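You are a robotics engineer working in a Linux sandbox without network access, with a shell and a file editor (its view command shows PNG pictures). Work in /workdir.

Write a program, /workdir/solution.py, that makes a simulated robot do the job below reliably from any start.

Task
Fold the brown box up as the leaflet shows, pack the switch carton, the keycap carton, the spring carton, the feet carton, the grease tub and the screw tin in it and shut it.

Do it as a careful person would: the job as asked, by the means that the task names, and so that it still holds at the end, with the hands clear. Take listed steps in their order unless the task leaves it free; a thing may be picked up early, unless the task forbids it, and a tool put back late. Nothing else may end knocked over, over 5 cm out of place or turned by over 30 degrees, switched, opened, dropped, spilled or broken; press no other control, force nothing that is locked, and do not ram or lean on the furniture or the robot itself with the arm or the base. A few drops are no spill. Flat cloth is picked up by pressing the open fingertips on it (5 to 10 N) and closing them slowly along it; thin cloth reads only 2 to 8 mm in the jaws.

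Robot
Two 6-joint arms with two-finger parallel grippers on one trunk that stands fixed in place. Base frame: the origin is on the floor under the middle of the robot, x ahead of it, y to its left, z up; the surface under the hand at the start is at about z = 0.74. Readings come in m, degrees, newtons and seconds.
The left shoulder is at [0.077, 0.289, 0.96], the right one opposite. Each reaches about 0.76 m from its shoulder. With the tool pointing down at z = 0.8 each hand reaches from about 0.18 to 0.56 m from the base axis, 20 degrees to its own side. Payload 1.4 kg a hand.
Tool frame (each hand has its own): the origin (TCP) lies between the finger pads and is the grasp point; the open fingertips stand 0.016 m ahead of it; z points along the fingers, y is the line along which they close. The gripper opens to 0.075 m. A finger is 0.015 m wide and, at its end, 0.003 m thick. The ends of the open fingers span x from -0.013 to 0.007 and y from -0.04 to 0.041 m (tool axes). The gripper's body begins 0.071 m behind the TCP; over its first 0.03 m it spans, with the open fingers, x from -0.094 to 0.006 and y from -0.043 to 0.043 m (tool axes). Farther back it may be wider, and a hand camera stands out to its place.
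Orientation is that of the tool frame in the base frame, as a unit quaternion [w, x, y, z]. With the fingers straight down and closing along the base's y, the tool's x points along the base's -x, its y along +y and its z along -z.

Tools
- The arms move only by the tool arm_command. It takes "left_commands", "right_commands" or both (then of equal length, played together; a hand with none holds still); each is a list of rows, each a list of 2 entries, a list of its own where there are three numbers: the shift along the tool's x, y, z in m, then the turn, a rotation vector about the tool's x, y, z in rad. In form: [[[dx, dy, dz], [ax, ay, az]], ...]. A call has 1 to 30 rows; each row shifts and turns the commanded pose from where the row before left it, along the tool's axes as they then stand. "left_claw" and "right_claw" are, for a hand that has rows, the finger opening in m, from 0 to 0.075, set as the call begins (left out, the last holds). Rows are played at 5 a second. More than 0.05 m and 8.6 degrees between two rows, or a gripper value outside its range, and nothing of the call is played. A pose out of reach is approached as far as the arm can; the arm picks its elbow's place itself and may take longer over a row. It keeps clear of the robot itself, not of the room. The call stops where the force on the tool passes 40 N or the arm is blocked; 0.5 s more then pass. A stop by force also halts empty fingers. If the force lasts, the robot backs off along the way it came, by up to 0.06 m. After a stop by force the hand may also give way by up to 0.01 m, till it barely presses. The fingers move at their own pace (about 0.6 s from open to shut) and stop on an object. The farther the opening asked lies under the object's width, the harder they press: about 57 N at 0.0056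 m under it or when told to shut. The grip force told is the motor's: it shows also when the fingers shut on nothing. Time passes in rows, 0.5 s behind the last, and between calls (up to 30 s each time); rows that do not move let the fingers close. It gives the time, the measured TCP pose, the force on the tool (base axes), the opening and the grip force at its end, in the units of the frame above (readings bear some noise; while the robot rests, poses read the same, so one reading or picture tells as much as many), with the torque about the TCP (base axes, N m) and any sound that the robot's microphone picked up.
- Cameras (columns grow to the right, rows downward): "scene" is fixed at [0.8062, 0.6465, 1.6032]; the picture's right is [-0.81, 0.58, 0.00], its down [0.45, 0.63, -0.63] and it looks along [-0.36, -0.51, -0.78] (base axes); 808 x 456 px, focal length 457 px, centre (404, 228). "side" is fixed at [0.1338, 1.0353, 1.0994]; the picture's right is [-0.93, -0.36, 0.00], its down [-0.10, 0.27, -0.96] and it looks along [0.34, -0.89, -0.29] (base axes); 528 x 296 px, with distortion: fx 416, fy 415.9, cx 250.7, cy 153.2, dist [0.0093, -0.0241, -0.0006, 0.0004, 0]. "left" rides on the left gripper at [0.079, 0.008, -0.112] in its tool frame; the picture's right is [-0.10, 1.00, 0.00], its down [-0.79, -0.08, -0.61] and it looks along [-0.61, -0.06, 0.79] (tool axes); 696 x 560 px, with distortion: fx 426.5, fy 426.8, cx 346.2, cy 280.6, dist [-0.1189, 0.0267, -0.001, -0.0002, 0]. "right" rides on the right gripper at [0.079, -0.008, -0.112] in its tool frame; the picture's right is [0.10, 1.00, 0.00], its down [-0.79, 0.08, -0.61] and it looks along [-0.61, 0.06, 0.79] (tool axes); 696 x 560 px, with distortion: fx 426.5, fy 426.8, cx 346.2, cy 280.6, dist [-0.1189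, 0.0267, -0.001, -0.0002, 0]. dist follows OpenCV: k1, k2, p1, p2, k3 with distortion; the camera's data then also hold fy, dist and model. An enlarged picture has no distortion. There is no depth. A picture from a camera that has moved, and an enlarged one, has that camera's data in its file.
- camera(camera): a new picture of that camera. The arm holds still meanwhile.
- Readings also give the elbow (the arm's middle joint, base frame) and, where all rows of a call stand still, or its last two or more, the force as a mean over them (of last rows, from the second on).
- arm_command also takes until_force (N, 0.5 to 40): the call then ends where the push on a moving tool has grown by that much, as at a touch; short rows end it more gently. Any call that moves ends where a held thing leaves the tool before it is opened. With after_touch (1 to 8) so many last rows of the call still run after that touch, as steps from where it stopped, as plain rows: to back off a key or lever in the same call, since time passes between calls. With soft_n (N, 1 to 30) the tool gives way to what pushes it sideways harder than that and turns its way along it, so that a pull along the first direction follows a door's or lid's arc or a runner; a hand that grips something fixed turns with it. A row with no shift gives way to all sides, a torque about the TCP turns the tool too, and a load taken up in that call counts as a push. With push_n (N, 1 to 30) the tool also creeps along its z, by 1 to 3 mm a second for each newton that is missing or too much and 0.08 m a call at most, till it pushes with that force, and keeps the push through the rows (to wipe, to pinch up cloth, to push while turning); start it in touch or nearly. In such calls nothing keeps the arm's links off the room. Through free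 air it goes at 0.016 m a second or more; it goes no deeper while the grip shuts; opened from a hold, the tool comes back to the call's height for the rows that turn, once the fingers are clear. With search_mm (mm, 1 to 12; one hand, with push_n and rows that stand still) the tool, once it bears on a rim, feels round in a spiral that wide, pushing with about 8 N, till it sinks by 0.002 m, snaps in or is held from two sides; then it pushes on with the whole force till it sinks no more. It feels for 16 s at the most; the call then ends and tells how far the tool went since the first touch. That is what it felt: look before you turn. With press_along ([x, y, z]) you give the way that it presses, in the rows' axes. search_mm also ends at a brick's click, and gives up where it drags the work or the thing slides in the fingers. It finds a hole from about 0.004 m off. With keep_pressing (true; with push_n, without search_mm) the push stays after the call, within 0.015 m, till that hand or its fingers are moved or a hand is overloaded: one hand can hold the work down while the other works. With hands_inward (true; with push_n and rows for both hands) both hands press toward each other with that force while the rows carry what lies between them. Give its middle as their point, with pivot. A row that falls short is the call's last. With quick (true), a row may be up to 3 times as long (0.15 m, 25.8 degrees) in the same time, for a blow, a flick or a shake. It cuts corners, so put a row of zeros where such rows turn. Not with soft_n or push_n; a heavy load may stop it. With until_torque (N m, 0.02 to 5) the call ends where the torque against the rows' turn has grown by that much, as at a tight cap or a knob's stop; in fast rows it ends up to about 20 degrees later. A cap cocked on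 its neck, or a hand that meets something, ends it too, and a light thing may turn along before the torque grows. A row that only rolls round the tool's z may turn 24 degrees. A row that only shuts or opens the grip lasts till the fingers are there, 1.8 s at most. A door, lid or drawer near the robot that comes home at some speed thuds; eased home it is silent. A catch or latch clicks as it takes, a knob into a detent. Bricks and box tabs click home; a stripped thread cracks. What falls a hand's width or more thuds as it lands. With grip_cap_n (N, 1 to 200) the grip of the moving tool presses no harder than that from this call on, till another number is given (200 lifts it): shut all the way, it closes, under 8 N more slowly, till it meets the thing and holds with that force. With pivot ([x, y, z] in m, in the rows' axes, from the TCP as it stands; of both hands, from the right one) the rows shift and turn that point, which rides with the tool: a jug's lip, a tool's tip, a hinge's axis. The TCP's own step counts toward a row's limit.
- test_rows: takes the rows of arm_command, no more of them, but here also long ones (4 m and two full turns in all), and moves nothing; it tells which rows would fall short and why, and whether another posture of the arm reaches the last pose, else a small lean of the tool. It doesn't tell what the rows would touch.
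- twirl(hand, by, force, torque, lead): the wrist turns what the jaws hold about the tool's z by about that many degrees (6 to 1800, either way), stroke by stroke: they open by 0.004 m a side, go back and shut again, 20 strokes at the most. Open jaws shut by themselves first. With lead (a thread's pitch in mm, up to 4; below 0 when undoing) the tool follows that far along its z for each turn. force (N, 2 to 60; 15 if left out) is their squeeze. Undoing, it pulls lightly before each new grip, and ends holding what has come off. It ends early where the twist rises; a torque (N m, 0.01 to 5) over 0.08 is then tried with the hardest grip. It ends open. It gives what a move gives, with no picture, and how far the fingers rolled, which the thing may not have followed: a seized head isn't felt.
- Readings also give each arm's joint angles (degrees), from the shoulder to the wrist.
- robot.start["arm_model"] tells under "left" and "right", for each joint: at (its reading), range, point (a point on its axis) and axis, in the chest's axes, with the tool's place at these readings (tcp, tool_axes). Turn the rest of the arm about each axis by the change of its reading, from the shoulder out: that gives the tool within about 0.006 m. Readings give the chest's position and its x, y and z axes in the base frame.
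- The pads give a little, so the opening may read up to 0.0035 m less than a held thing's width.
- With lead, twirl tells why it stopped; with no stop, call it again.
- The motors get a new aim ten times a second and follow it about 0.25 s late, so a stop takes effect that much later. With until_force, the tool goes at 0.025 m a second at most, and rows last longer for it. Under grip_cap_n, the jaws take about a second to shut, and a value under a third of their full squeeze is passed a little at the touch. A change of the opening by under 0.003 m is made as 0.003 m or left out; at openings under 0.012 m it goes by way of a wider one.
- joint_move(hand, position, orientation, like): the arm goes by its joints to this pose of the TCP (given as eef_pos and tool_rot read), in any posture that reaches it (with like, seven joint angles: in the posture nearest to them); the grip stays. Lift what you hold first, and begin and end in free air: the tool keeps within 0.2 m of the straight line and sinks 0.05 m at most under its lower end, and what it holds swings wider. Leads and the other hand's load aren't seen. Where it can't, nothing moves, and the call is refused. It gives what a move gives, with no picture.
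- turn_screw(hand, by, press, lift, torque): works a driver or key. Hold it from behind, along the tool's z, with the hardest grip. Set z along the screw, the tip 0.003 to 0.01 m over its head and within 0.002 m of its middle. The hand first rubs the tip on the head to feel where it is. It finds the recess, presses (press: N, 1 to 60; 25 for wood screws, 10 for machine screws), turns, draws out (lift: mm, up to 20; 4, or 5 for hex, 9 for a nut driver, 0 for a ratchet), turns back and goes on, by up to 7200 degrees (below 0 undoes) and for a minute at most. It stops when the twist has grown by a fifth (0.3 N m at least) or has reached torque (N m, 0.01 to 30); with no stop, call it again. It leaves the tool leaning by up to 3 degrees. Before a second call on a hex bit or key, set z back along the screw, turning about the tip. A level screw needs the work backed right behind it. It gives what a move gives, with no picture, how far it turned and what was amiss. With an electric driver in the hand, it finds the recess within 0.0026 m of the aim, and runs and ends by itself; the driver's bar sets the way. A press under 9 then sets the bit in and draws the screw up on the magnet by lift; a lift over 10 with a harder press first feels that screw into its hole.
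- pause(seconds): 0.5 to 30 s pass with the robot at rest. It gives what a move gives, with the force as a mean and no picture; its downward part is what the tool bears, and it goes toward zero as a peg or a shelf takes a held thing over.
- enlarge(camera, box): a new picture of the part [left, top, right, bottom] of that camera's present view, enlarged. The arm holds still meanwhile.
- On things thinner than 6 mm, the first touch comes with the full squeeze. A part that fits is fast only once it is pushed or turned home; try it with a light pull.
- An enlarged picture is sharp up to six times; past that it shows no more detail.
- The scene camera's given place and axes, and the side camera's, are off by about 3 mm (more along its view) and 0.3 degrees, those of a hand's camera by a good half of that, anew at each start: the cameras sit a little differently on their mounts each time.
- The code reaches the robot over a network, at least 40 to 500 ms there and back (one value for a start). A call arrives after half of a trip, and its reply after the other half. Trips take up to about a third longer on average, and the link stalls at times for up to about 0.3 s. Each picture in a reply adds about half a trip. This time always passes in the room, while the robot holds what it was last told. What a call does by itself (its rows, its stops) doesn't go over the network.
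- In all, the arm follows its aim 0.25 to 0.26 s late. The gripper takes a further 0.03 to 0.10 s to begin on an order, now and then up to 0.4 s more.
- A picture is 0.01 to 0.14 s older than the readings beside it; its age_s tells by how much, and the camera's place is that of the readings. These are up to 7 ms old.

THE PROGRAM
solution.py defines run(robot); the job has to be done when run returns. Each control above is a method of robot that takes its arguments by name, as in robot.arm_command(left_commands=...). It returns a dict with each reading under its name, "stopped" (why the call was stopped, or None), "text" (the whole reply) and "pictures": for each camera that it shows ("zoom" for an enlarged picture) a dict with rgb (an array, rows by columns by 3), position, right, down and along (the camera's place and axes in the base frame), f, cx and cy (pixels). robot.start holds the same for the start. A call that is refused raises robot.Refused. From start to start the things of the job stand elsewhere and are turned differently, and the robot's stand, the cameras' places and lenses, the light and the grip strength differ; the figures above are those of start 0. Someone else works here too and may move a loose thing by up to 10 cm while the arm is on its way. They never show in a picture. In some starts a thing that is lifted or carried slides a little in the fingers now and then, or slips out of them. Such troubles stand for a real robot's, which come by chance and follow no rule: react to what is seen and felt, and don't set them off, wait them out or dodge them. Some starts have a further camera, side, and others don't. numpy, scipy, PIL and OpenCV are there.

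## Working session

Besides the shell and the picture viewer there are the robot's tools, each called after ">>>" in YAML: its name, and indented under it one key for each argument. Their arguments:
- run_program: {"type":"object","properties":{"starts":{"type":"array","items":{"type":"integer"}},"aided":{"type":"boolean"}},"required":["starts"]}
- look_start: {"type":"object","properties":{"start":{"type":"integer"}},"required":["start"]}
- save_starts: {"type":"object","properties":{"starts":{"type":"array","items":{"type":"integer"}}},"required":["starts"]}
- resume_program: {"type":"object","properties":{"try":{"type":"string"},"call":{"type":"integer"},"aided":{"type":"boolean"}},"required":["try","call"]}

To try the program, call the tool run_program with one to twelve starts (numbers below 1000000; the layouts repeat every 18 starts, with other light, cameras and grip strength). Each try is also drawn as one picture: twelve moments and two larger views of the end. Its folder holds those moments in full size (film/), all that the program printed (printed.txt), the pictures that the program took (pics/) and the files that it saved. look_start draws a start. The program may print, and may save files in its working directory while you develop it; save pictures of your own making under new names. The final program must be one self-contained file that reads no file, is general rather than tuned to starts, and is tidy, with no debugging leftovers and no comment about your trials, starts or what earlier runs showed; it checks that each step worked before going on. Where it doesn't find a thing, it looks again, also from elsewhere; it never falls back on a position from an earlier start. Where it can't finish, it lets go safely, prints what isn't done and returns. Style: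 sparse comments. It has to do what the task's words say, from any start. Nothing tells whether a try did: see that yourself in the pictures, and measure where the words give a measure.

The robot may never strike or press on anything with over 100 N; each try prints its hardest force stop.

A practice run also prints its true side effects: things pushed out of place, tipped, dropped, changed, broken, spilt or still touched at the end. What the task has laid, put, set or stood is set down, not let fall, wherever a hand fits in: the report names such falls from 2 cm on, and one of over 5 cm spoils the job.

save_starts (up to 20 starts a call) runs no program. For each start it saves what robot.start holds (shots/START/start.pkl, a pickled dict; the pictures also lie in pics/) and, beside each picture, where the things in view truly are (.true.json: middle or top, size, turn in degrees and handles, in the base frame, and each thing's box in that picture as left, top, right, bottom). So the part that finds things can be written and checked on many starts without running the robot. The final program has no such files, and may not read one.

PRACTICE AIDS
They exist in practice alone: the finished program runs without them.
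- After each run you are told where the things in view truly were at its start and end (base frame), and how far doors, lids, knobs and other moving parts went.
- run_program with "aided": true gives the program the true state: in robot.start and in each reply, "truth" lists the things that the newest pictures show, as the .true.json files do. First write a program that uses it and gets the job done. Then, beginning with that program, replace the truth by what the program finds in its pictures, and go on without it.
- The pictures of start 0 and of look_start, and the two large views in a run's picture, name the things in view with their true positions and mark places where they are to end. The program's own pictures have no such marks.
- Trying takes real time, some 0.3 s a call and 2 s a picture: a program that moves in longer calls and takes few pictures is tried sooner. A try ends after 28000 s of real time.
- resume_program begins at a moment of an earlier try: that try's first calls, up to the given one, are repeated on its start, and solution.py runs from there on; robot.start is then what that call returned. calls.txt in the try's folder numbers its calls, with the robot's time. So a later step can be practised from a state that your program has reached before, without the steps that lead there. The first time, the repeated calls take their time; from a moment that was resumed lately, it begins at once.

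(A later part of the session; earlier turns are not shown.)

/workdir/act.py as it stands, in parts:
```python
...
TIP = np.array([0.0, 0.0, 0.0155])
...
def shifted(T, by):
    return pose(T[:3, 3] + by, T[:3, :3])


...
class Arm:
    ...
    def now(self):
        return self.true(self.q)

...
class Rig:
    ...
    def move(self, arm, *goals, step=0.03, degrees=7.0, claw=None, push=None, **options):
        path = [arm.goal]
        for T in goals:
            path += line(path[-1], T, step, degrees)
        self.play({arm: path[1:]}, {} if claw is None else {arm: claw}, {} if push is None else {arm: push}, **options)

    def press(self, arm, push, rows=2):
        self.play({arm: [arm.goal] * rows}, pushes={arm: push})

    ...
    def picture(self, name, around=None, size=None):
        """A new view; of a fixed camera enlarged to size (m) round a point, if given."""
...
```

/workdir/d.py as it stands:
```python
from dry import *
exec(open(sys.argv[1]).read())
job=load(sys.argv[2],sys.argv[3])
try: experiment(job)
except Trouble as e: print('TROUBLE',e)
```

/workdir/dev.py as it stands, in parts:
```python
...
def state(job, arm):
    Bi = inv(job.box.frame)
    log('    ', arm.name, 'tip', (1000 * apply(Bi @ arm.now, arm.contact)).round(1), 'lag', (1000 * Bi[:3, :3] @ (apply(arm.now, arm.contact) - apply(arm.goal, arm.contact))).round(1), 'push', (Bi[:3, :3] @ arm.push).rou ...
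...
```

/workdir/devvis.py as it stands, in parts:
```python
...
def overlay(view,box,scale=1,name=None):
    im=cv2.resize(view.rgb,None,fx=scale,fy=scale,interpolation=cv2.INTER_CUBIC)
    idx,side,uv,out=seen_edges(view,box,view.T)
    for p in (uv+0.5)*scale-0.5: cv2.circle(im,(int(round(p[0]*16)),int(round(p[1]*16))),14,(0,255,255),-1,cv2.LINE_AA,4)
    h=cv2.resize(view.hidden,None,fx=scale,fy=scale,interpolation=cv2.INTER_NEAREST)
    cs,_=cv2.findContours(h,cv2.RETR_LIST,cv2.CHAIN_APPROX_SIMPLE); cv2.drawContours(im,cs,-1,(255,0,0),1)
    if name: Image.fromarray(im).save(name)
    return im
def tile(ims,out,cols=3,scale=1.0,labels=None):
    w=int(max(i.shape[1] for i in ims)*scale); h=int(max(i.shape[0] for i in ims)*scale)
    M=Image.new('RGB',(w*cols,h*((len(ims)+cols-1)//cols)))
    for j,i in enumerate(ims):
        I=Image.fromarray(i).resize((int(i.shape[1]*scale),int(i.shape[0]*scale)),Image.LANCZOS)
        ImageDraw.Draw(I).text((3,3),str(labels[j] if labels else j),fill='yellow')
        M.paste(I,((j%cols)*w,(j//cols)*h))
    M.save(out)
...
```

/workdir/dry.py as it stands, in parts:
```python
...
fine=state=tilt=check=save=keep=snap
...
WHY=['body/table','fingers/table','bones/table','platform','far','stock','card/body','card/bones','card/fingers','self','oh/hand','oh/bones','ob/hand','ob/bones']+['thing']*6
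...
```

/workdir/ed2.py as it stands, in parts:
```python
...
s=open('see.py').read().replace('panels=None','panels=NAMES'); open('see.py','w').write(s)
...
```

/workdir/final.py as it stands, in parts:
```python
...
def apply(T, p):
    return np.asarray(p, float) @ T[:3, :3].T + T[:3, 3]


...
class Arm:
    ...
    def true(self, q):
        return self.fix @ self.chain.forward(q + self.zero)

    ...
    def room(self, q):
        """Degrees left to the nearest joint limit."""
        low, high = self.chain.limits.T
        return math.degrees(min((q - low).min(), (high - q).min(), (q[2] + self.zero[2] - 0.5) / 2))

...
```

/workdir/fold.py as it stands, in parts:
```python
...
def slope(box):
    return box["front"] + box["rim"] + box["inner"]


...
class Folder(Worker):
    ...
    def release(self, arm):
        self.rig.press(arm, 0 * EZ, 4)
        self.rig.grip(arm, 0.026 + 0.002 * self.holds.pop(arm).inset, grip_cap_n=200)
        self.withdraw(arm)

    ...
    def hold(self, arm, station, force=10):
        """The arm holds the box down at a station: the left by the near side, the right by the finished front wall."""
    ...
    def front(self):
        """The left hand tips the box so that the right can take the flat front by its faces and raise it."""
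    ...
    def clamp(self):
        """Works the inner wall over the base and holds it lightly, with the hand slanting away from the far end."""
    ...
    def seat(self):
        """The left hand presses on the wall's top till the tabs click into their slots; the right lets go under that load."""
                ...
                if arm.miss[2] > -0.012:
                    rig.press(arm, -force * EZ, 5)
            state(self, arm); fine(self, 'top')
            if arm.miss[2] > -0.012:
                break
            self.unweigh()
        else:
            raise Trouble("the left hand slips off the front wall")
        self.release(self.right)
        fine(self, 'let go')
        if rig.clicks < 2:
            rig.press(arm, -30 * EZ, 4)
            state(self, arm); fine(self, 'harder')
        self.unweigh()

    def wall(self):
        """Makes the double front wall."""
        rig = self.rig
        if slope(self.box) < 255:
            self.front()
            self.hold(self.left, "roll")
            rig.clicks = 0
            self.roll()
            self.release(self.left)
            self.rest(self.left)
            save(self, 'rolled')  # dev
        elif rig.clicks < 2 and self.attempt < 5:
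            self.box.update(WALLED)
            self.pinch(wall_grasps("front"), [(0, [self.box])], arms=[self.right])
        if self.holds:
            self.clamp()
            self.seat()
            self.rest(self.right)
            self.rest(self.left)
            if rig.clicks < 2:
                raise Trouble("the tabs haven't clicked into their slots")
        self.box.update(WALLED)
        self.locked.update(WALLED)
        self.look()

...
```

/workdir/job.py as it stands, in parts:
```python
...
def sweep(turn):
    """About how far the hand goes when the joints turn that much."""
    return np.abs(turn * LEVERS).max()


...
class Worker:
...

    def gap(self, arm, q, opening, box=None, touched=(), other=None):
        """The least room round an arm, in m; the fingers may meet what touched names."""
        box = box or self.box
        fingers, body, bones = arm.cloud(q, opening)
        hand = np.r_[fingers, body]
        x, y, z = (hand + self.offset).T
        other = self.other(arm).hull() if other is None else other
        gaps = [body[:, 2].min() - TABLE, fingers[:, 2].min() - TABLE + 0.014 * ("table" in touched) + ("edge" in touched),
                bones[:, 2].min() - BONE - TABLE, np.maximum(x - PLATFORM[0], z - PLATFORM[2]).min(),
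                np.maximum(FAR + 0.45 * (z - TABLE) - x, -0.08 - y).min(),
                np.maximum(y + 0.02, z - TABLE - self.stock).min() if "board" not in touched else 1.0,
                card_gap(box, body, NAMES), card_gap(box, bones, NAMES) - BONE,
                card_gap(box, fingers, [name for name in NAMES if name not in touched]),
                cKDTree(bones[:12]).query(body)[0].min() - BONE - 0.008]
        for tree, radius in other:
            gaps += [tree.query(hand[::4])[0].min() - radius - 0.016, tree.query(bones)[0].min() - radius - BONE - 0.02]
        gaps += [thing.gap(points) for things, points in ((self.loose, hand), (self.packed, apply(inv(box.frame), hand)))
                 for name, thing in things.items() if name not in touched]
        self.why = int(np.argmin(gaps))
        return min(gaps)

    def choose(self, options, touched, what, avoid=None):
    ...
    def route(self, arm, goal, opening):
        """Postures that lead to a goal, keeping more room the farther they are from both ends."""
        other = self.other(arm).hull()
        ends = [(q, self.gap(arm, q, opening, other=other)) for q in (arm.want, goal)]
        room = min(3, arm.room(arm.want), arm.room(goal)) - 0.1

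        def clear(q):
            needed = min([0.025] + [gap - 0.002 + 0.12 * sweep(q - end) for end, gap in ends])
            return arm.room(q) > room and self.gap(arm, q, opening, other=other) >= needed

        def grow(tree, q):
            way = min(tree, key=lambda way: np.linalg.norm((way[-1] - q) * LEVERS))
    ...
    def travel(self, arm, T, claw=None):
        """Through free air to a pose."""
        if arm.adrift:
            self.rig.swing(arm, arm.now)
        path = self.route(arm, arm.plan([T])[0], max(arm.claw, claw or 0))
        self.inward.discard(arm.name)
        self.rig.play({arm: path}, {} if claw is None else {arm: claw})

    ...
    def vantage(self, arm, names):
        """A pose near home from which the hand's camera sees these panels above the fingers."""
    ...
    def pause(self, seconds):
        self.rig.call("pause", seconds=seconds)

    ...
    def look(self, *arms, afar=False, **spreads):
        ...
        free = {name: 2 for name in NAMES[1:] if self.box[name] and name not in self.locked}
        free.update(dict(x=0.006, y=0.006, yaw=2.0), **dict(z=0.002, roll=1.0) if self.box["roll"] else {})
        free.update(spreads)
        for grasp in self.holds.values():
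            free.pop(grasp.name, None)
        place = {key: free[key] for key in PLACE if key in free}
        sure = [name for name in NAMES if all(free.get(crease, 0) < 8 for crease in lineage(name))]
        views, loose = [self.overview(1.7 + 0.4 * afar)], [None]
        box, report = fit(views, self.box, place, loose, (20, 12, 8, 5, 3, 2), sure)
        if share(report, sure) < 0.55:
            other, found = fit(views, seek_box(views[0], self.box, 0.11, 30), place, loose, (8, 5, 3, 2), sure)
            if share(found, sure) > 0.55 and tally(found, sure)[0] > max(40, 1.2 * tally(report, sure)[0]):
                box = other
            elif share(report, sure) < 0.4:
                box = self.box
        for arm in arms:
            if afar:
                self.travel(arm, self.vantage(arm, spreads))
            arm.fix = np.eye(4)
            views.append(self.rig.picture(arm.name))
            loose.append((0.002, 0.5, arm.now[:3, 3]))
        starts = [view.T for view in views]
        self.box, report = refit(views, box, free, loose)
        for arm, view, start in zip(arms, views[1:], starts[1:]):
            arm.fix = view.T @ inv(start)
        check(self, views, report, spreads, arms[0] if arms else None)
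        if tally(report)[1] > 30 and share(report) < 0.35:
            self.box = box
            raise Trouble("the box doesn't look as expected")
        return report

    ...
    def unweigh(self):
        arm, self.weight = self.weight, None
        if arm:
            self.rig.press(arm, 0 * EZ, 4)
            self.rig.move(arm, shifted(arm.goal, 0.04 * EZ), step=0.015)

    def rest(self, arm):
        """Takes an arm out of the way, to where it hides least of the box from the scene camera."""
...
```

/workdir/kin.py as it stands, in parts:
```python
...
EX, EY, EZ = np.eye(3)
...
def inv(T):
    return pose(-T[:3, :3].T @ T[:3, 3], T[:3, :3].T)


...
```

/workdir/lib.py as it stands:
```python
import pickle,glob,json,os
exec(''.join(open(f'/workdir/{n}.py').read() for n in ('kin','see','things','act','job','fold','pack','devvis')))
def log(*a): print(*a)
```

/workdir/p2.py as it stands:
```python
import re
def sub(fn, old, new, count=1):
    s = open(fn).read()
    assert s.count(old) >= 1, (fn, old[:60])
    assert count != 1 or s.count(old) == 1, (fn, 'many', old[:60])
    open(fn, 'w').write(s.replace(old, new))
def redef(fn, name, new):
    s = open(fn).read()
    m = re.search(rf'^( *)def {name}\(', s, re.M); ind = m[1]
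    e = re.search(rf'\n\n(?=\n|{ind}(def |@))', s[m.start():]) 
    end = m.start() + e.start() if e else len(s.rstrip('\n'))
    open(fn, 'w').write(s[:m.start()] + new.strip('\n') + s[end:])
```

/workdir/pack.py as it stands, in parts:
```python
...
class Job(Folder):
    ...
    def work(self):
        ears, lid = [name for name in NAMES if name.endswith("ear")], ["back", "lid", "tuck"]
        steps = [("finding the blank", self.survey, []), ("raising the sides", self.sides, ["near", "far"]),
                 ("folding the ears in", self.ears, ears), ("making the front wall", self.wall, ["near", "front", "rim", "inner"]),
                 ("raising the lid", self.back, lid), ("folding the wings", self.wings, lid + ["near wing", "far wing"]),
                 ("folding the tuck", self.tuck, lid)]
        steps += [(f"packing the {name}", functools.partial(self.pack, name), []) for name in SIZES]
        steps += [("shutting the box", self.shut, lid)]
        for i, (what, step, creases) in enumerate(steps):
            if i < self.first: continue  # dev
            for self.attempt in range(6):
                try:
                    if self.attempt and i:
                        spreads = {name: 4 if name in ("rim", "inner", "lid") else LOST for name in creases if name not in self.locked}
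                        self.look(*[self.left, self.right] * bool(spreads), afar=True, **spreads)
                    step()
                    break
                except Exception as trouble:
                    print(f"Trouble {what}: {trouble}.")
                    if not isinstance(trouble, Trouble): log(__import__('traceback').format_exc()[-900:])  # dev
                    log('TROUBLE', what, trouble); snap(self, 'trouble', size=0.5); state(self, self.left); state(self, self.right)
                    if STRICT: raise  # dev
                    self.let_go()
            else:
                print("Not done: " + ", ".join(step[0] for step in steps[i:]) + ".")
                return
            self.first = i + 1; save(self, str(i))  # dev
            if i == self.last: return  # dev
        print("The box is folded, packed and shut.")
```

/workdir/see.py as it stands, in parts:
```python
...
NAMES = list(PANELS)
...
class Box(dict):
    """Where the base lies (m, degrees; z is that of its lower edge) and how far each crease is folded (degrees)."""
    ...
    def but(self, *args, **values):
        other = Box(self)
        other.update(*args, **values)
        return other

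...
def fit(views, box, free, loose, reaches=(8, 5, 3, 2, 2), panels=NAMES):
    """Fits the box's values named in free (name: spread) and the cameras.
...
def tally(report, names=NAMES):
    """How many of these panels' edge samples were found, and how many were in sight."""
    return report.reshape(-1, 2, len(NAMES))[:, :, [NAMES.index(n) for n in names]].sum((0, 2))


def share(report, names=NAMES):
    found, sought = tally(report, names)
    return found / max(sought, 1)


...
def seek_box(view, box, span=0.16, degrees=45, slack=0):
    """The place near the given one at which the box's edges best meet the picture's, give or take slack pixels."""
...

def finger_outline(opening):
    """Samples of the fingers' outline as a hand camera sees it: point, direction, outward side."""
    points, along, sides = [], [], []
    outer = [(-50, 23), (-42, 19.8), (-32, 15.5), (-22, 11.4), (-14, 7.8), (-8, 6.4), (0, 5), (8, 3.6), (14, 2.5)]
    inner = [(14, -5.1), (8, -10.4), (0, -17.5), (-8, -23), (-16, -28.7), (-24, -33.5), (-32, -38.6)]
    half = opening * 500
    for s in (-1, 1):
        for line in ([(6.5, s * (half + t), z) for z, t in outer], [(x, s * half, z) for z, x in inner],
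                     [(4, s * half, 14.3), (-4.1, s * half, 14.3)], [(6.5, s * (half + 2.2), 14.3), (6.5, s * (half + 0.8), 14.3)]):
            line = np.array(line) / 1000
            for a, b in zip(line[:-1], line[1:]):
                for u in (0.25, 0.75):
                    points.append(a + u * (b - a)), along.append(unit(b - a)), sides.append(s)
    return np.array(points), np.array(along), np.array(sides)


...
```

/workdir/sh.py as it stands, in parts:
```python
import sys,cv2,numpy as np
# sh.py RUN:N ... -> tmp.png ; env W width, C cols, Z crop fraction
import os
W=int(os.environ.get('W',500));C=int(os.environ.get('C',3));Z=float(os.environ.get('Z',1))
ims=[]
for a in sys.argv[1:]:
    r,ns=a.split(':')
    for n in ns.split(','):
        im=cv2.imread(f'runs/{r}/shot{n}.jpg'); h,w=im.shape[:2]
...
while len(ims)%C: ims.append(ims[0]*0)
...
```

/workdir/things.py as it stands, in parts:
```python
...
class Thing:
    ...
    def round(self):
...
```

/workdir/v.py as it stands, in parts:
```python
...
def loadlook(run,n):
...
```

```bash
cd /workdir && cat v.py | head -40; sed -n 263,463p see.py
```

```text
import sys
from lib import *
def loadlook(run,n):
    d=pickle.load(open(f'/workdir/runs/{run}/look{n}.pkl','rb')); views=[]
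    for v in d['views']:
        V=View.__new__(View); V.rgb=cv2.imdecode(v['rgb'],1); V.T=v['T']; V.f=v['f']; V.centre=v['centre']; V.dist=v['dist']; V.hidden=cv2.imdecode(v['hidden'],0)
        V.size=np.array(V.rgb.shape[1::-1]); V.light=cv2.GaussianBlur(np.log(V.rgb.astype(np.float32)+12),(0,0),0.7); views.append(V)
    return views,Box(d['box']),d
if __name__=='__main__':
    ims=[]
    for n in sys.argv[2:]:
        views,box,d=loadlook(sys.argv[1],n); ims+=[overlay(v,box) for v in views]
    tile(ims,'tmp.png',2,0.9)
def find_steps(view, uv, out, reach, strength_of):
    """How far along out the best brightness step lies from each pixel, and how clear it is."""
    if len(uv) == 0:
        return np.zeros(0), np.zeros(0)
    offsets, step = profiles(view, uv, out, reach)
    strength = strength_of(step.mean(2))
    best = (np.minimum(strength, 0.25 + 0.2 * strength) * np.exp(-0.5 * (offsets / reach) ** 2)).argmax(1)
    best = np.clip(best, 1, len(offsets) - 2)
    a, b, c = (strength[np.arange(len(best)), best + k] for k in (-1, 0, 1))
    shift = offsets[best] + 0.5 * np.clip((a - c) / np.minimum(2 * (a - 2 * b + c), -1e-6), -1, 1)
    return shift, np.clip((b - 0.02) / 0.08, 0, 1) * (b >= 0.97 * np.maximum(a, c))


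def robust_step(misses, x, weights, reach):
    miss = misses(x)
    J = np.column_stack([(misses(x + 1e-3 * e) - miss) / 1e-3 for e in np.eye(len(x))])
    dx = np.zeros(len(x))
    for width in np.geomspace(reach, max(0.25 * reach, 0.6), 6):
        w = weights / (1 + ((miss + J @ dx) / width) ** 2) ** 2 / (1 + width) ** 2
        dx = -np.linalg.solve(J.T @ (w[:, None] * J) + np.eye(len(x)), J.T @ (w * miss) + x)
    return x + dx


def fit(views, box, free, loose, reaches=(8, 5, 3, 2, 2), panels=NAMES):
    """Fits the box's values named in free (name: spread) and the cameras.

    loose gives for each view None or (spread in m, spread in degrees, the point it turns about)."""
    keys = list(free)
    movers = [i for i, spread in enumerate(loose) if spread is not None]
    scale = np.r_[[free[k] for k in keys],
                  [v for i in movers for v in [loose[i][0]] * 3 + [math.radians(loose[i][1])] * 3]]
    starts = [view.T for view in views]

    def model(x):
        v = x * scale
        cameras = list(starts)
        for n, i in enumerate(movers):
            cameras[i] = nudge(starts[i], v[len(keys) + 6 * n:][:6], loose[i][2])
        return box.but({k: min(box[k] + d, STOPS.get(k, 360)) for k, d in zip(keys, v)}), cameras

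    x, report = adjust(views, model, len(scale), reaches, panels)
    return model(x)[0], report


def tally(report, names=NAMES):
    """How many of these panels' edge samples were found, and how many were in sight."""
    return report.reshape(-1, 2, len(NAMES))[:, :, [NAMES.index(n) for n in names]].sum((0, 2))


def share(report, names=NAMES):
    found, sought = tally(report, names)
    return found / max(sought, 1)


def merit(report):
    return report[:, 0].sum() - 0.45 * report[:, 1].sum()


def best_fit(views, boxes, free, loose, reaches, panels=NAMES):
    """Of the fits begun at each of these boxes, the one whose edges show best; later ones must be clearly better."""
    starts, best = [view.T for view in views], None
    for box in boxes:
        for view, T in zip(views, starts):
            view.T = T
        box, report = fit(views, box, free, loose, reaches, panels)
        if best is None or merit(report) > merit(best[1]) + 1.5:
            best = box, report, [view.T for view in views]
    for view, T in zip(views, best[2]):
        view.T = T
    return best[:2]


def offspring(name):
    return [other for other in NAMES if name in lineage(other)]


def likely(views, box, name, shown):
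    """Of all the states that a crease and those in a row with it can have, the few that suit the pictures best."""
    if name == "front":
        rims = {b: np.interp(b, (0, 140, 180), (0, 36, 82)) for b in range(0, 181, 5)}
        boxes = [box.but(front=a, rim=rim, inner=b - rim) for a in range(0, 91, 3) for b, rim in rims.items() if b <= 20 + 2 * a]
    elif name == "back":
        boxes = [box.but(back=a, lid=b) for a in range(0, 91, 5) for b in range(0, 91, 4)]
    else:
        boxes = [box.but({name: a}) for a in range(-16, 105, 4)]
    scores = np.zeros(len(boxes))
    for view in views:
        maps = edge_maps(view, 4)
        maps = np.maximum(maps, 0.8 * np.roll(maps, 6, 0))
        for i, box in enumerate(boxes):
            uv, out = seen_edges(view, box, view.T, shown)[2:]
            single = np.unique(uv // 7, axis=0, return_index=True)[1]
            scores[i] += 0.4 * len(single) - map_score(view, maps, uv[single], out[single])
    return [boxes[i] for i in np.argsort(scores)[:12]]


def fit_folds(views, box, free, loose):
    """Fits the box; a crease whose spread in free is 8 degrees or more is sought over three times that, from LOST on everywhere."""
    unsure = [name for name in NAMES if free.get(name, 0) >= 8]
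    starts = [view.T for view in views]
    for i, name in enumerate(unsure):
        later = [other for other in unsure[i + 1:] if free[name] >= LOST or other not in offspring(name)]
        shown = [panel for panel in NAMES if not set(later) & set(lineage(panel))]
        boxes = [box.but({name: box[name] + by}) for by in sorted(np.arange(-3, 3.1, 0.75) * free[name], key=abs)]
        box = best_fit(views, boxes if free[name] < LOST else [box] + likely(views, box, name, shown),
                       {key: min(spread, 4) for key, spread in free.items() if key in PLACE or key in shown}, loose, (12, 7, 4, 2), shown)[0]
        for view, T in zip(views, starts):
            view.T = T
    return fit(views, box, {key: min(spread, 4) for key, spread in free.items()}, loose, (12, 8, 5, 3, 2, 2))


def refit(views, box, free, loose):
    """Fits the box. Creases whose panels don't show are sought more widely, and moved if more edges are found so."""
    def attempt(free):
        for view, T in zip(views, starts):
            view.T = T
        return *fit_folds(views, box, free, loose), [view.T for view in views]

    starts = [view.T for view in views]
    best = attempt(free)
    astray = {name: 10 for name in NAMES if free.get(name, 8) < 8
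              and tally(best[1], offspring(name))[1] > 12 and share(best[1], offspring(name)) < 0.35}
    if astray:
        other = attempt(dict(free, **astray))
        log('astray', list(astray), tally(best[1]), tally(other[1]))
        if tally(other[1])[0] > tally(best[1])[0] + 10 and merit(other[1]) > merit(best[1]):
            best = other
    for view, T in zip(views, best[2]):
        view.T = T
    return best[:2]


def lineage(name):
    return [name] + lineage(PANELS[name][0]) if name else []


def edge_maps(view, blur, grey=None):
    """For 12 directions, how sharply the picture darkens that way."""
    grey = view.light.mean(2) if grey is None else grey
    gx, gy = (cv2.Sobel(grey, cv2.CV_32F, *d) / 4 for d in ((1, 0), (0, 1)))
    size = np.hypot(gx, gy) + 1e-6
    strong = np.clip((size - 0.03) / 0.12, 0, 1) * (view.hidden == 0)
    maps = []
    for a in np.radians(np.arange(0, 360, 30)):
        m = strong * np.clip(-(gx * math.cos(a) + gy * math.sin(a)) / size, 0, 1) ** 6
        k = 2 * int(blur) + 1
        maps.append(cv2.GaussianBlur(cv2.dilate(m.astype(np.float32), np.ones((k, k))), (0, 0), 0.5 + blur / 2))
    return np.array(maps)


def map_score(view, maps, uv, out):
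    """Sum of the edge maps at pixels uv (..., n, 2) whose outward normals are out."""
    way = np.round(np.arctan2(out[..., 1], out[..., 0]) / math.radians(30)).astype(int) % 12
    ij = np.round(uv).astype(int)
    inside = ((ij >= 0) & (ij < view.size)).all(-1)
    ij = np.clip(ij, 0, view.size - 1)
    return (maps[way, ij[..., 1], ij[..., 0]] * inside).sum(-1)


def seek_camera(view, box, pixels=60, degrees=6):
    """Turns the camera to where the box's edges best meet the picture's."""
    index, _, _, out = seen_edges(view, box, view.T)
    if len(index) < 10:
        return
    points = edge_points(box)[0][index]
    maps = edge_maps(view, 3)
    step = 4 / view.f[0]
    pans = np.arange(-(pixels // 4), pixels // 4 + 1) * step
    best = (-1, None)
    for roll in np.radians(np.arange(-degrees, degrees + 0.1, 1.5)):
        def turned(a, b):
            return view.T @ pose([0, 0, 0], Rot.from_rotvec([a, b, roll]).as_matrix())
        base = view.pixels(points, turned(0, 0))
        da, db = ((view.pixels(points, turned(*d)) - base) / 0.02 for d in ((0.02, 0), (0, 0.02)))
        score = map_score(view, maps, base + pans[:, None, None, None] * da + pans[None, :, None, None] * db, out)
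        i, j = np.unravel_index(score.argmax(), score.shape)
        if score[i, j] > best[0]:
            best = (score[i, j], turned(pans[i], pans[j]))
    view.T = best[1]


def seek_box(view, box, span=0.16, degrees=45, slack=0):
    """The place near the given one at which the box's edges best meet the picture's, give or take slack pixels."""
    for step, turn, blur in ((0.007, 2.0, 2 + slack), (0.002, 0.6, slack)):
        maps = edge_maps(view, blur)
        shifts = np.arange(-span, span + 1e-6, step)
        shifts = np.array([(a, b, 0) for a in shifts for b in shifts])
        best = (-1, None)
        for yaw in box["yaw"] + np.arange(-degrees, degrees + 0.01, turn):
            turned = box.but(yaw=yaw)
            _, side, points, along = (values[::2] for values in facing_edges(turned, view.T[:3, 3]))
            tangent = view.pixels(points + 0.001 * along) - view.pixels(points)
            out = np.c_[-tangent[:, 1], tangent[:, 0]] * side[:, None]
            score = map_score(view, maps, view.pixels(points + shifts[:, None]), out)
            if score.max() > best[0]:
                dx, dy, _ = shifts[score.argmax()]
                best = (score.max(), turned.but(x=box["x"] + dx, y=box["y"] + dy))
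        box, span, degrees = best[1], 1.5 * step, 1.5 * turn
    return box
```

```bash
cd /workdir && export OMP_NUM_THREADS=1 && Z=0.8 python3 sh.py 096_start45:17,18 && cp tmp.png tmp2.png && python3 v.py 096_start48 440 449
```

```text
(no output)
```

View /workdir/tmp2.png

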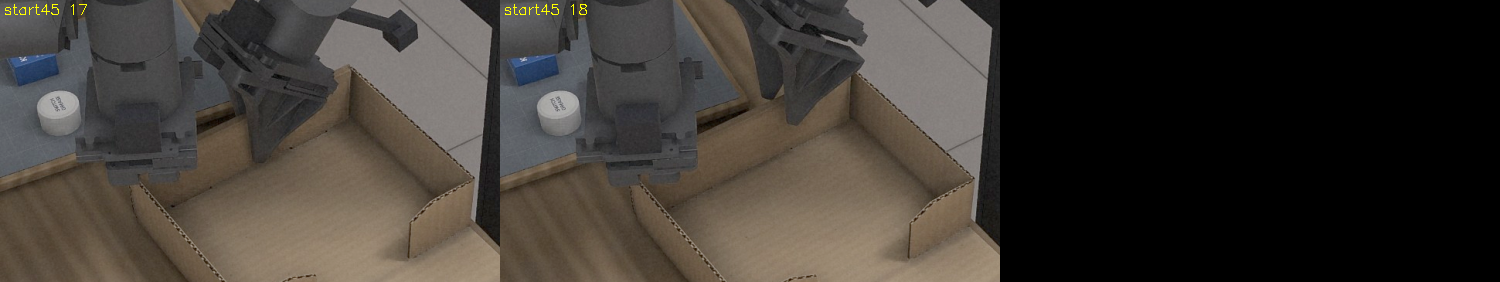

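View /workdir/tmp.png

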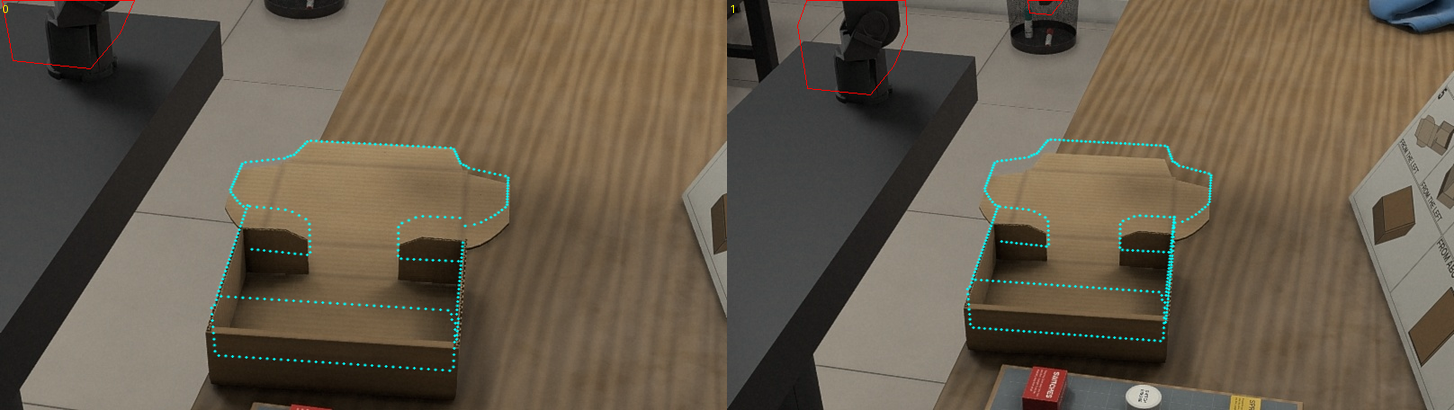

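```bash
cd /workdir && export OMP_NUM_THREADS=1 && cat > t80.py <<'E'
from v import *
import time
for n in (440,449,458):
    views,box,d=loadlook('096_start48',n)
    print([k for k in d], d.get('prior') and {k:round(v,3) for k,v in d['prior'].items() if v})
    prior=Box(d.get('prior') or d.get('before'))
    place=dict(x=0.006,y=0.006,yaw=2.0); sure=NAMES
    b,r=fit(views,prior,place,[None],(20,12,8,5,3,2),sure); print('first',share(r),tally(r),b['x'],b['y'],b['yaw'])
    t=time.time(); s=seek_box(views[0],prior,0.11,30); print('seek',s['x'],s['y'],s['yaw'],time.time()-t)
    b,r=fit(views,s,place,[None],(8,5,3,2),sure); print('found',share(r),tally(r),b['x'],b['y'],b['yaw'])
E
python3 t80.py; sed -n '426,441p' runs/096_start48/calls.txt | cut -c1-200; cat dry.py | head -60
```

```text
['views', 'box', 'free', 'truth'] None
426 1016.5 s arm_command
427 1017.9 s arm_command
428 1019.1 s arm_command
429 1019.5 s enlarge
430 1021.5 s arm_command
431 1023.5 s arm_command
432 1025.2 s arm_command
433 1025.6 s enlarge
434 1027.2 s arm_command
435 1028.6 s arm_command
436 1030.2 s arm_command
437 1038.8 s arm_command
438 1044.8 s arm_command
439 1049.7 s arm_command
440 1050.1 s enlarge
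441 1051.8 s enlarge
import pickle,time,sys
exec(''.join(open(f'/workdir/{n}.py').read() for n in ('kin','see','things','act','job','fold','pack','devvis')))
QUIET=False; ROWS=9
def log(*a):
    if not QUIET: print(*[str(x).replace('np.float64','').replace('np.int64','')[:70] for x in a])
def snap(*a,**k): pass
fine=state=tilt=check=save=keep=snap
def _send(self,aims,claws,**o):
    for a,c in claws.items(): a.claw=c; a.opening=max(c,0.002)
    for a in aims: a.q=a.want.copy(); a.told=aims[a][-1]
Rig.send=_send
def _swing(self,arm,T): arm.q=arm.plan([T])[0]; arm.restart(); arm.adrift=False
Rig.swing=_swing
Rig.call=lambda self,*a,**k: None
Job.look=lambda self,*a,**k: None
Job.grips=lambda self,arm: True
_s=pickle.load(open('/workdir/shots/4/start.pkl','rb'))
def fresh(box,seed=None):
    class R: start=_s
    job=Job(R); job.box=box
    for a in (job.left,job.right):
        if seed is not None: a.zero=np.radians(np.random.default_rng(seed+(a is job.left)*999).normal(size=6)*[0.5,0.8,1,1.5,1,1.5])
        job.rig.swing(a,job.home(a))
    return job
EARS={n:89 for n in NAMES if n.endswith(' ear')}
def load(run,name):
    d=pickle.load(open(f'/workdir/runs/{run}/ck_{name}.pkl','rb'))
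    class Fake: start=d['start']
    job=Job(Fake)
    for n,a in job.rig.arms.items(): a.__dict__.update(d['arms'][n])
    for n,T in d['fixed'].items(): job.rig.fixed[n].T=T
    for k,(kind,v) in d['job'].items(): setattr(job,k,Box(v) if kind=='Box' else job.rig.arms[v] if kind=='Arm' else Grasp(*v) if kind=='Grasp' else {n:Thing(*t) for n,t in v.items()} if kind=='Things' else {job.rig.arms[n]: Grasp(*t) for n, t in v.items()} if kind == 'Holds' else v)
    return job
WHY=['body/table','fingers/table','bones/table','platform','far','stock','card/body','card/bones','card/fingers','self','oh/hand','oh/bones','ob/hand','ob/bones']+['thing']*6
_choose=Worker.choose
def _verbose(self,options,touched,what,avoid=None):
    try: return _choose(self,options,touched,what,avoid)
    except Trouble:
        if QUIET or not what: raise
        rows=[]
        for cost,arm,way,keys in options:
            rooms=[arm.room(arm.joints(T)) for T,_,_ in keys]
            rows.append((-min(rooms),len(rows),arm,way,keys,rooms))
        for _,_,arm,way,keys,rooms in sorted(rows)[:ROWS]:
            g=[]
            for T,o,b in keys:
                v=self.gap(arm,arm.joints(T),o,b,touched,avoid); g.append(f'{1000*v:.0f}'+(':'+WHY[self.why] if v<0.006 else ''))
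            print('   ',arm.name,str(way)[:50].replace('np.float64',''),np.round(rooms).astype(int),' '.join(g))
        raise
Worker.choose=_verbose
Rig.clicks=2
def _seat(self,_l=Job.seat):
    self.rig.clicks=2; _l(self)
Job.seat=_seat

_route=Worker.route
def _timed(self,arm,goal,opening):
    t=time.time(); p=_route(self,arm,goal,opening)
    if not QUIET: print('      route',arm.name,len(p),'rows, direct',len(stride(arm.want,goal,0.028)),round(time.time()-t,1),'s')
    return pTraceback (most recent call last):
  File "/workdir/t80.py", line 6, in <module>
    prior=Box(d.get('prior') or d.get('before'))
  File "<string>", line 188, in __init__
TypeError: 'NoneType' object is not iterable
```

```bash
cd /workdir && export OMP_NUM_THREADS=1 && cat > t80.py <<'E'
from v import *
import time
_,prior,d0=loadlook('096_start48',415)
prior=prior.but(front=90,rim=90,inner=90)
for n in (440,449,458):
    views,box,d=loadlook('096_start48',n)
    place=dict(x=0.006,y=0.006,yaw=2.0); sure=NAMES
    b,r=fit(views,prior,place,[None],(20,12,8,5,3,2),sure); print('first',share(r),tally(r),b['x'],b['y'],b['yaw'])
    t=time.time(); s=seek_box(views[0],prior,0.11,30); print('seek',s['x'],s['y'],s['yaw'],time.time()-t)
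    b,r=fit(views,s,place,[None],(8,5,3,2),sure); print('found',share(r),tally(r),b['x'],b['y'],b['yaw'], r[0].astype(int))
    if n==440: ims=[overlay(views[0],b)]
    s=prior.but(x=0.376+0.009,y=0.075+0.003,yaw=6)
    b,r=fit(views,s,place,[None],(8,5,3,2),sure); print('truth',share(r),tally(r),b['x'],b['y'],b['yaw'])
    if n==440: ims+=[overlay(views[0],b)]
tile(ims,'tmp.png',2,0.9)
E
python3 t80.py
```

```text
first 0.16241509822204478 [ 41.9031 258.    ] 0.3787836375642124 0.11395496678054608 5.311686449694438
seek 0.3854763540370881 0.07629036281744482 6.128060839294241 0.9014439582824707
found 0.4800307189237124 [123.8479 258.    ] 0.385162386965266 0.07754290875028857 6.03902293175944 [[ 0 28  0  0  0  0 31 19  0  6  6  0  0 15 14]
 [ 0 52 34  0  0  4 41 25  0 25 25  0  0 25 27]]
truth 0.4291595143280461 [110.7232 258.    ] 0.3846177873982261 0.0773951636424305 5.906002850136186
first 0.16495300465184012 [ 42.5579 258.    ] 0.3788164363988865 0.11325902896817526 5.344357341500507
seek 0.3854763540370881 0.07629036281744482 6.128060839294241 0.7037205696105957
found 0.528451105171829 [136.3404 258.    ] 0.38580282415319944 0.07744347882759793 6.158191819432163 [[ 0 32  2  0  0  1 31 19  0  5  7  0  0 16 19]
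 [ 0 52 34  0  0  4 41 25  0 25 25  0  0 25 27]]
truth 0.507592044489155 [130.9587 258.    ] 0.38595566166929424 0.07767928778389127 6.211771166056973
first 0.17989229906509205 [ 46.4122 258.    ] 0.37877129643232904 0.11384166204405449 5.337414832939811
seek 0.3854763540370881 0.07629036281744482 6.128060839294241 0.682640790939331
found 0.5330723409808075 [137.5327 258.    ] 0.38582620359550435 0.07728070466095274 6.153002189640351 [[ 0 31  3  0  0  1 31 18  0  5  8  0  0 19 19]
 [ 0 52 34  0  0  4 41 25  0 25 25  0  0 25 27]]
truth 0.5439710499928152 [140.3445 258.    ] 0.3855150116787461 0.0774170747828078 6.0935549181929725
```

View /workdir/tmp.png

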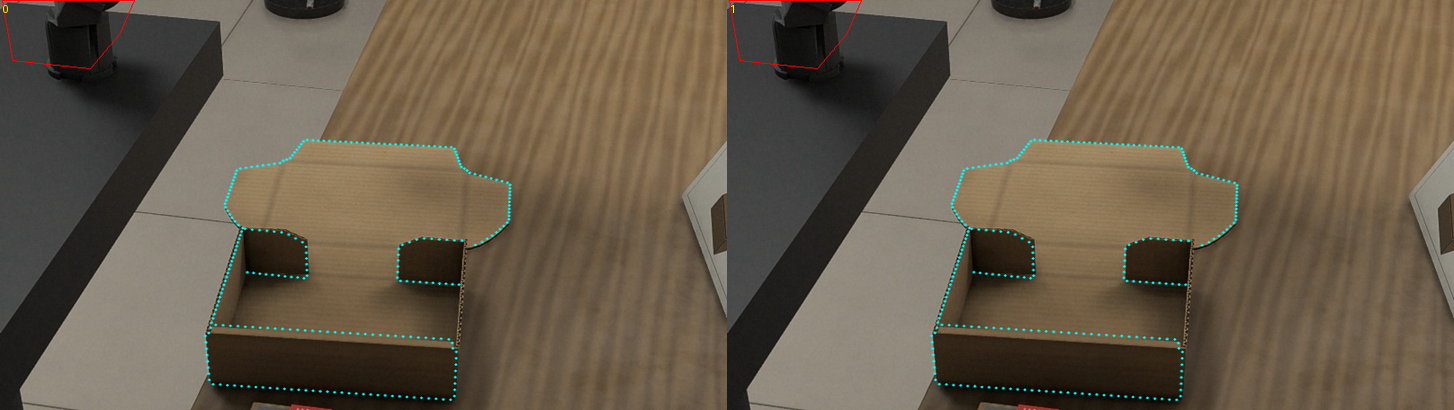

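```bash
cd /workdir && export OMP_NUM_THREADS=1 && grep -B6 -A3 "as expected" runs/096_start40/log.txt | cut -c1-170 | head -14; cat > t81.py <<'E'
def experiment(job):
    job.clamp(); job.seat()
    r=job.right
    def rep(q): 
        T=r.true(q); g=job.gap(r,q,r.claw); return np.round(1000*apply(inv(job.box.frame),apply(T,TIP))), round(1000*g,1), WHY[job.why], round(r.room(q),1)
    print('start',rep(r.want))
    play=job.rig.play
    def p(paths,*a,**k):
        for arm,path in paths.items():
            if arm is r:
                for q in path[:6]: print('   ',rep(q) if np.ndim(q)==1 else 'T')
        return play(paths,*a,**k)
    job.rig.play=p
    job.rest(r)
E
for s in 48 42 40; do python3 d.py t81.py 096_start$s rolled 2>&1 | tail -12; done
```

```text
[15] top | x 0.3843 y 0.1243 yaw 2.7 z 0.743 tilt 1 front=90 inner=99 rim=81 ffe=90 nfe=90 far=89 near=89 fbe=89
      f 89.6 r 81.0 i 99.4  tab y -74.96 z 0.14 open 9.2 grip 11.4 clicks 2
[16] let go | x 0.3843 y 0.1242 yaw 2.7 z 0.742 tilt 0 nfe=90 ffe=90 rim=89 front=90 inner=90 far=89 near=89 fbe=89
      f 89.6 r 89.3 i 89.9  tab y -73.74 z -0.86 open 33.2 grip 0.0 clicks 2
astray ['lid'] [ 53.06 325.  ] [ 89.58 262.  ]
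look 429 0.34/262  err -8.9 41.7 -1.1 lid=-10/-0
TROUBLE making the front wall the box doesn't look as expected
[17] trouble | x 0.4035 y 0.0724 yaw 10.3 z 0.741 tilt 0 tuck=1 far wing=1 nbe=89 fbe=89 near=89
     left tip [-100.4  306.2  204. ] lag [6.2 1.2 1. ] push [0. 0. 0.] F [1.5 1.4 0.7] open 0.0 grip 45.9
     right tip [-344.1 -642.   207.4] lag [ 1.9 -4.   4.4] push [0. 0. 0.] F [-0.8 -0.4  0.4] open 33.2 grip 0.0
choose the front wall right (-40, -11) -38.5 of 9
choose the top of the front wall left (76, 0, -180, 150) -3.3 of 177
      route left 24 rows, direct 17 1.0 s
start (array([-41., -78.,  46.]), np.float64(-4.5), 'platform', 40.1)
      route right 55 rows, direct 46 1.8 s
    (array([ -37., -104.,   55.]), np.float64(1.2), 'platform', 40.8)
    (array([ -34., -131.,   64.]), np.float64(5.7), 'platform', 41.6)
    (array([ -33., -157.,   73.]), np.float64(3.8), 'oh/hand', 42.3)
    (array([ -33., -157.,   73.]), np.float64(3.8), 'oh/hand', 42.3)
    (array([ -47., -167.,   77.]), np.float64(5.5), 'oh/hand', 42.1)
    (array([ -64., -177.,   83.]), np.float64(12.5), 'oh/hand', 41.8)
choose the front wall right (-40, -11) -38.5 of 9
choose the top of the front wall left (76, 0, -180, 150) -4.5 of 208
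      route left 28 rows, direct 17 0.9 s
start (array([-41., -78.,  46.]), np.float64(11.5), 'card/fingers', 40.7)
TROUBLE the right hand has no free way
choose the front wall right (-40, -11) -38.5 of 9
choose the top of the front wall left (76, 0, -180, 150) -3.5 of 170
      route left 28 rows, direct 17 1.0 s
start (array([-41., -78.,  46.]), np.float64(-3.2), 'platform', 40.4)
      route right 62 rows, direct 46 11.1 s
    (array([-42., -80.,  66.]), np.float64(-3.4), 'platform', 39.3)
    (array([-44., -82.,  85.]), np.float64(8.4), 'platform', 38.1)
    (array([-46., -86., 106.]), np.float64(15.2), 'platform', 36.9)
    (array([-49., -92., 126.]), np.float64(17.3), 'oh/hand', 35.7)
    (array([-49., -92., 126.]), np.float64(17.3), 'oh/hand', 35.7)
    (array([ -64., -119.,  109.]), np.float64(12.1), 'oh/hand', 35.8)
```

```bash
cd /workdir && export OMP_NUM_THREADS=1 && cat > e1.py <<'E'
from p2 import *
sub('job.py','''    def gap(self, arm, q, opening, box=None, touched=(), other=None):
        """The least room round an arm, in m; the fingers may meet what touched names."""
''','''    def gap(self, *args, **more):
        return self.gaps(*args, **more).min()

    def gaps(self, arm, q, opening, box=None, touched=(), other=None):
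        """The room between an arm and each thing round it, in m; the fingers may meet what touched names."""
''')
sub('job.py','''        return min(gaps)
''','''        return np.array(gaps)
''')
sub('job.py','''        ends = [(q, self.gap(arm, q, opening, other=other)) for q in (arm.want, goal)]''','''        ends = [(q, self.gaps(arm, q, opening, other=other)) for q in (arm.want, goal)]''')
sub('job.py','''            needed = min([0.025] + [gap - 0.002 + 0.12 * sweep(q - end) for end, gap in ends])
            return arm.room(q) > room and self.gap(arm, q, opening, other=other) >= needed
''','''            needed = np.min([gaps - 0.002 + 0.12 * sweep(q - end) for end, gaps in ends], 0)
            needed = np.minimum(needed, np.clip(needed.min(), 0.006, 0.025))
            return arm.room(q) > room and np.all(self.gaps(arm, q, opening, other=other) >= needed)
''')
sub('job.py','''        box, report = fit(views, self.box, place, loose, (20, 12, 8, 5, 3, 2), sure)
        if share(report, sure) < 0.55:
            other, found = fit(views, seek_box(views[0], self.box, 0.11, 30), place, loose, (8, 5, 3, 2), sure)
            if share(found, sure) > 0.55 and tally(found, sure)[0] > max(40, 1.2 * tally(report, sure)[0]):
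                box = other
            elif share(report, sure) < 0.4:
                box = self.box
        for arm in arms:
            if afar:
                self.travel(arm, self.vantage(arm, spreads))
            arm.fix = np.eye(4)
            views.append(self.rig.picture(arm.name))
            loose.append((0.002, 0.5, arm.now[:3, 3]))
        starts = [view.T for view in views]
''','''        box = locate(views[0], self.box, place, sure)
        for arm in arms:
            if afar:
                self.travel(arm, self.vantage(arm, spreads or ["base"]))
            arm.fix = np.eye(4)
            views.append(self.rig.picture(arm.name))
            loose.append((0.002, 0.5, arm.now[:3, 3]))
            if afar and not box:
                box = locate(views[-1], self.box, place, sure)
        box, starts = box or self.box, [view.T for view in views]
''')
sub('see.py','''def finger_outline(''','''def locate(view, box, place, sure):
    """The box's place by the panels named in sure, sought widely if it isn't where it was; None if it isn't found."""
    near, seen = fit([view], box, place, [None], (20, 12, 8, 5, 3, 2), sure)
    if share(seen, sure) < 0.55:
        far, found = fit([view], seek_box(view, box, 0.11, 30), place, [None], (8, 5, 3, 2), sure)
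        if share(found, sure) > np.clip(share(seen, sure) + 0.2, 0.4, 0.55) and tally(found, sure)[0] > max(40, 1.2 * tally(seen, sure)[0]):
            return far
    return near if share(seen, sure) >= 0.4 else None


def finger_outline(''')
sub('pack.py','''[self.left, self.right] * bool(spreads), afar''','''[self.left, self.right] * bool(spreads or self.attempt > 2), afar''')
sub('fold.py','''        self.release(self.right)
        fine(self, 'let go')
        if rig.clicks < 2:
            rig.press(arm, -30 * EZ, 4)
            state(self, arm); fine(self, 'harder')
        self.unweigh()
''','''        self.release(self.right)
        rig.move(self.right, shifted(self.right.goal, 0.035 * EZ), step=0.015)
        fine(self, 'let go')
        rig.press(arm, -30 * EZ, 4)
        state(self, arm); fine(self, 'harder')
        self.unweigh()
''')
sub('fold.py','''        if slope(self.box) < 255:
            self.front()
            self.hold(self.left, "roll")
            rig.clicks = 0
''','''        if rig.clicks < 2 and slope(self.box) < 255:
            self.front()
            self.hold(self.left, "roll")
            rig.clicks = 0
''')
E
python3 e1.py; grep -n "clicks" act.py pack.py fold.py; sed -n 190,204p act.py; for s in 48 42 40; do python3 d.py t81.py 096_start$s rolled 2>&1 | tail -8; done; cat exp.py | head -20; cat mk.sh
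```

```text
act.py:188:        self.reply, self.clicks = None, 0
act.py:200:            self.clicks += sum(line.count("click") for line in reply["text"].splitlines() if line.startswith("heard"))
fold.py:509:        if rig.clicks < 2 and slope(self.box) < 255:
fold.py:512:            rig.clicks = 0
fold.py:517:        elif rig.clicks < 2 and self.attempt < 5:
fold.py:525:            if rig.clicks < 2:
    def call(self, control, **arguments):
        try:
            reply = getattr(self.robot, control)(**arguments)
        except self.robot.Refused as refusal:
            for arm in self.arms.values():
                arm.restart()
                arm.adrift = True
            raise Trouble(f"a call was refused: {refusal}") from refusal
        if "left_eef_pos" in reply:
            self.reply = reply
            self.clicks += sum(line.count("click") for line in reply["text"].splitlines() if line.startswith("heard"))
            for arm in self.arms.values():
                arm.update(reply)
        return reply

start (array([-41., -78.,  81.]), np.float64(4.2), 'platform', 38.8)
      route right 58 rows, direct 46 9.9 s
    (array([ -49., -101.,   78.]), np.float64(5.0), 'platform', 39.1)
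    (array([ -60., -123.,   77.]), np.float64(6.7), 'platform', 39.3)
    (array([ -73., -145.,   78.]), np.float64(16.6), 'oh/hand', 39.6)
    (array([ -87., -166.,   81.]), np.float64(19.3), 'oh/hand', 39.8)
    (array([-103., -186.,   86.]), np.float64(17.5), 'oh/bones', 39.7)
    (array([-103., -186.,   86.]), np.float64(17.5), 'oh/bones', 39.7)
start (array([-41., -78.,  81.]), np.float64(12.7), 'platform', 39.5)
      route right 58 rows, direct 47 7.3 s
    (array([-52., -82.,  78.]), np.float64(17.0), 'platform', 39.5)
    (array([-63., -86.,  77.]), np.float64(17.5), 'card/fingers', 39.4)
    (array([-63., -86.,  77.]), np.float64(17.5), 'card/fingers', 39.4)
    (array([-77., -94.,  87.]), np.float64(20.4), 'platform', 39.6)
    (array([ -89., -104.,   98.]), np.float64(32.6), 'platform', 39.7)
    (array([-101., -114.,  109.]), np.float64(42.5), 'oh/hand', 39.9)
start (array([-41., -78.,  81.]), np.float64(4.2), 'platform', 39.2)
      route right 59 rows, direct 46 10.7 s
    (array([ -49., -101.,   78.]), np.float64(5.7), 'platform', 39.4)
    (array([ -60., -123.,   77.]), np.float64(7.5), 'platform', 39.7)
    (array([ -72., -145.,   78.]), np.float64(16.4), 'oh/hand', 39.9)
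    (array([ -87., -166.,   81.]), np.float64(18.3), 'oh/hand', 40.1)
    (array([-102., -185.,   86.]), np.float64(17.3), 'oh/bones', 40.4)
    (array([-102., -185.,   86.]), np.float64(17.3), 'oh/bones', 40.4)
#!/bin/bash
# usage: mk.sh exp.py [run checkpoint]
cd /workdir
if [ -n "$2" ]; then R="('$2','$3')"; grep -h "CHECKPOINT $3 " runs/$2/log.txt; else R=None; fi
(cat kin.py see.py things.py act.py job.py fold.py pack.py devvis.py dev.py; echo "RESUME=$R"; cat $1) > solution.py
python3 -m py_compile solution.pycat: exp.py: No such file or directory
```

```bash
cd /workdir && export OMP_NUM_THREADS=1 && grep -h "heard" runs/09*/log.txt | sed -E 's/TEXT [0-9]+//' | sort | uniq -c; cat > t82.py <<'E'
def experiment(job):
    job.clamp(); job.seat()
    job.rest(job.left); job.rest(job.right)
E
for s in 48 42 40 41 45 46; do python3 d.py t82.py 096_start$s rolled 2>&1 | tail -2; done; cat all.py strict.py
```

```text
     13     heard: click, click
      route left 28 rows, direct 17 0.9 s
      route right 47 rows, direct 46 0.9 s
      route left 29 rows, direct 17 0.5 s
      route right 48 rows, direct 47 0.9 s
      route left 25 rows, direct 17 0.8 s
      route right 47 rows, direct 46 0.9 s
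      route left 23 rows, direct 17 0.5 s
      route right 18 rows, direct 14 0.5 s
      route left 26 rows, direct 17 0.7 s
      route right 15 rows, direct 14 0.3 s
      route left 26 rows, direct 17 0.8 s
      route right 23 rows, direct 14 0.4 s
def experiment(job):
    job.work()
    snap(job,'end',size=0.4)
def experiment(job):
    global STRICT
    STRICT=True
    job.work()
    snap(job,"end",size=0.4)
```

```bash
cd /workdir && cat > e1.py <<'E'
from p2 import *
sub('fold.py','''            self.seat()
            self.rest(self.right)
            self.rest(self.left)
''','''            self.seat()
            self.rest(self.left)
            self.rest(self.right)
''')
E
python3 e1.py; cat > exp.py <<'E'
def experiment(job):
    job.clamp(); job.seat(); job.rest(job.left); job.rest(job.right)
    fine(job,'rested'); job.pause(20); fine(job,'later')
E
./mk.sh exp.py 096_start45 rolled
```

```text
CHECKPOINT rolled call 429
```

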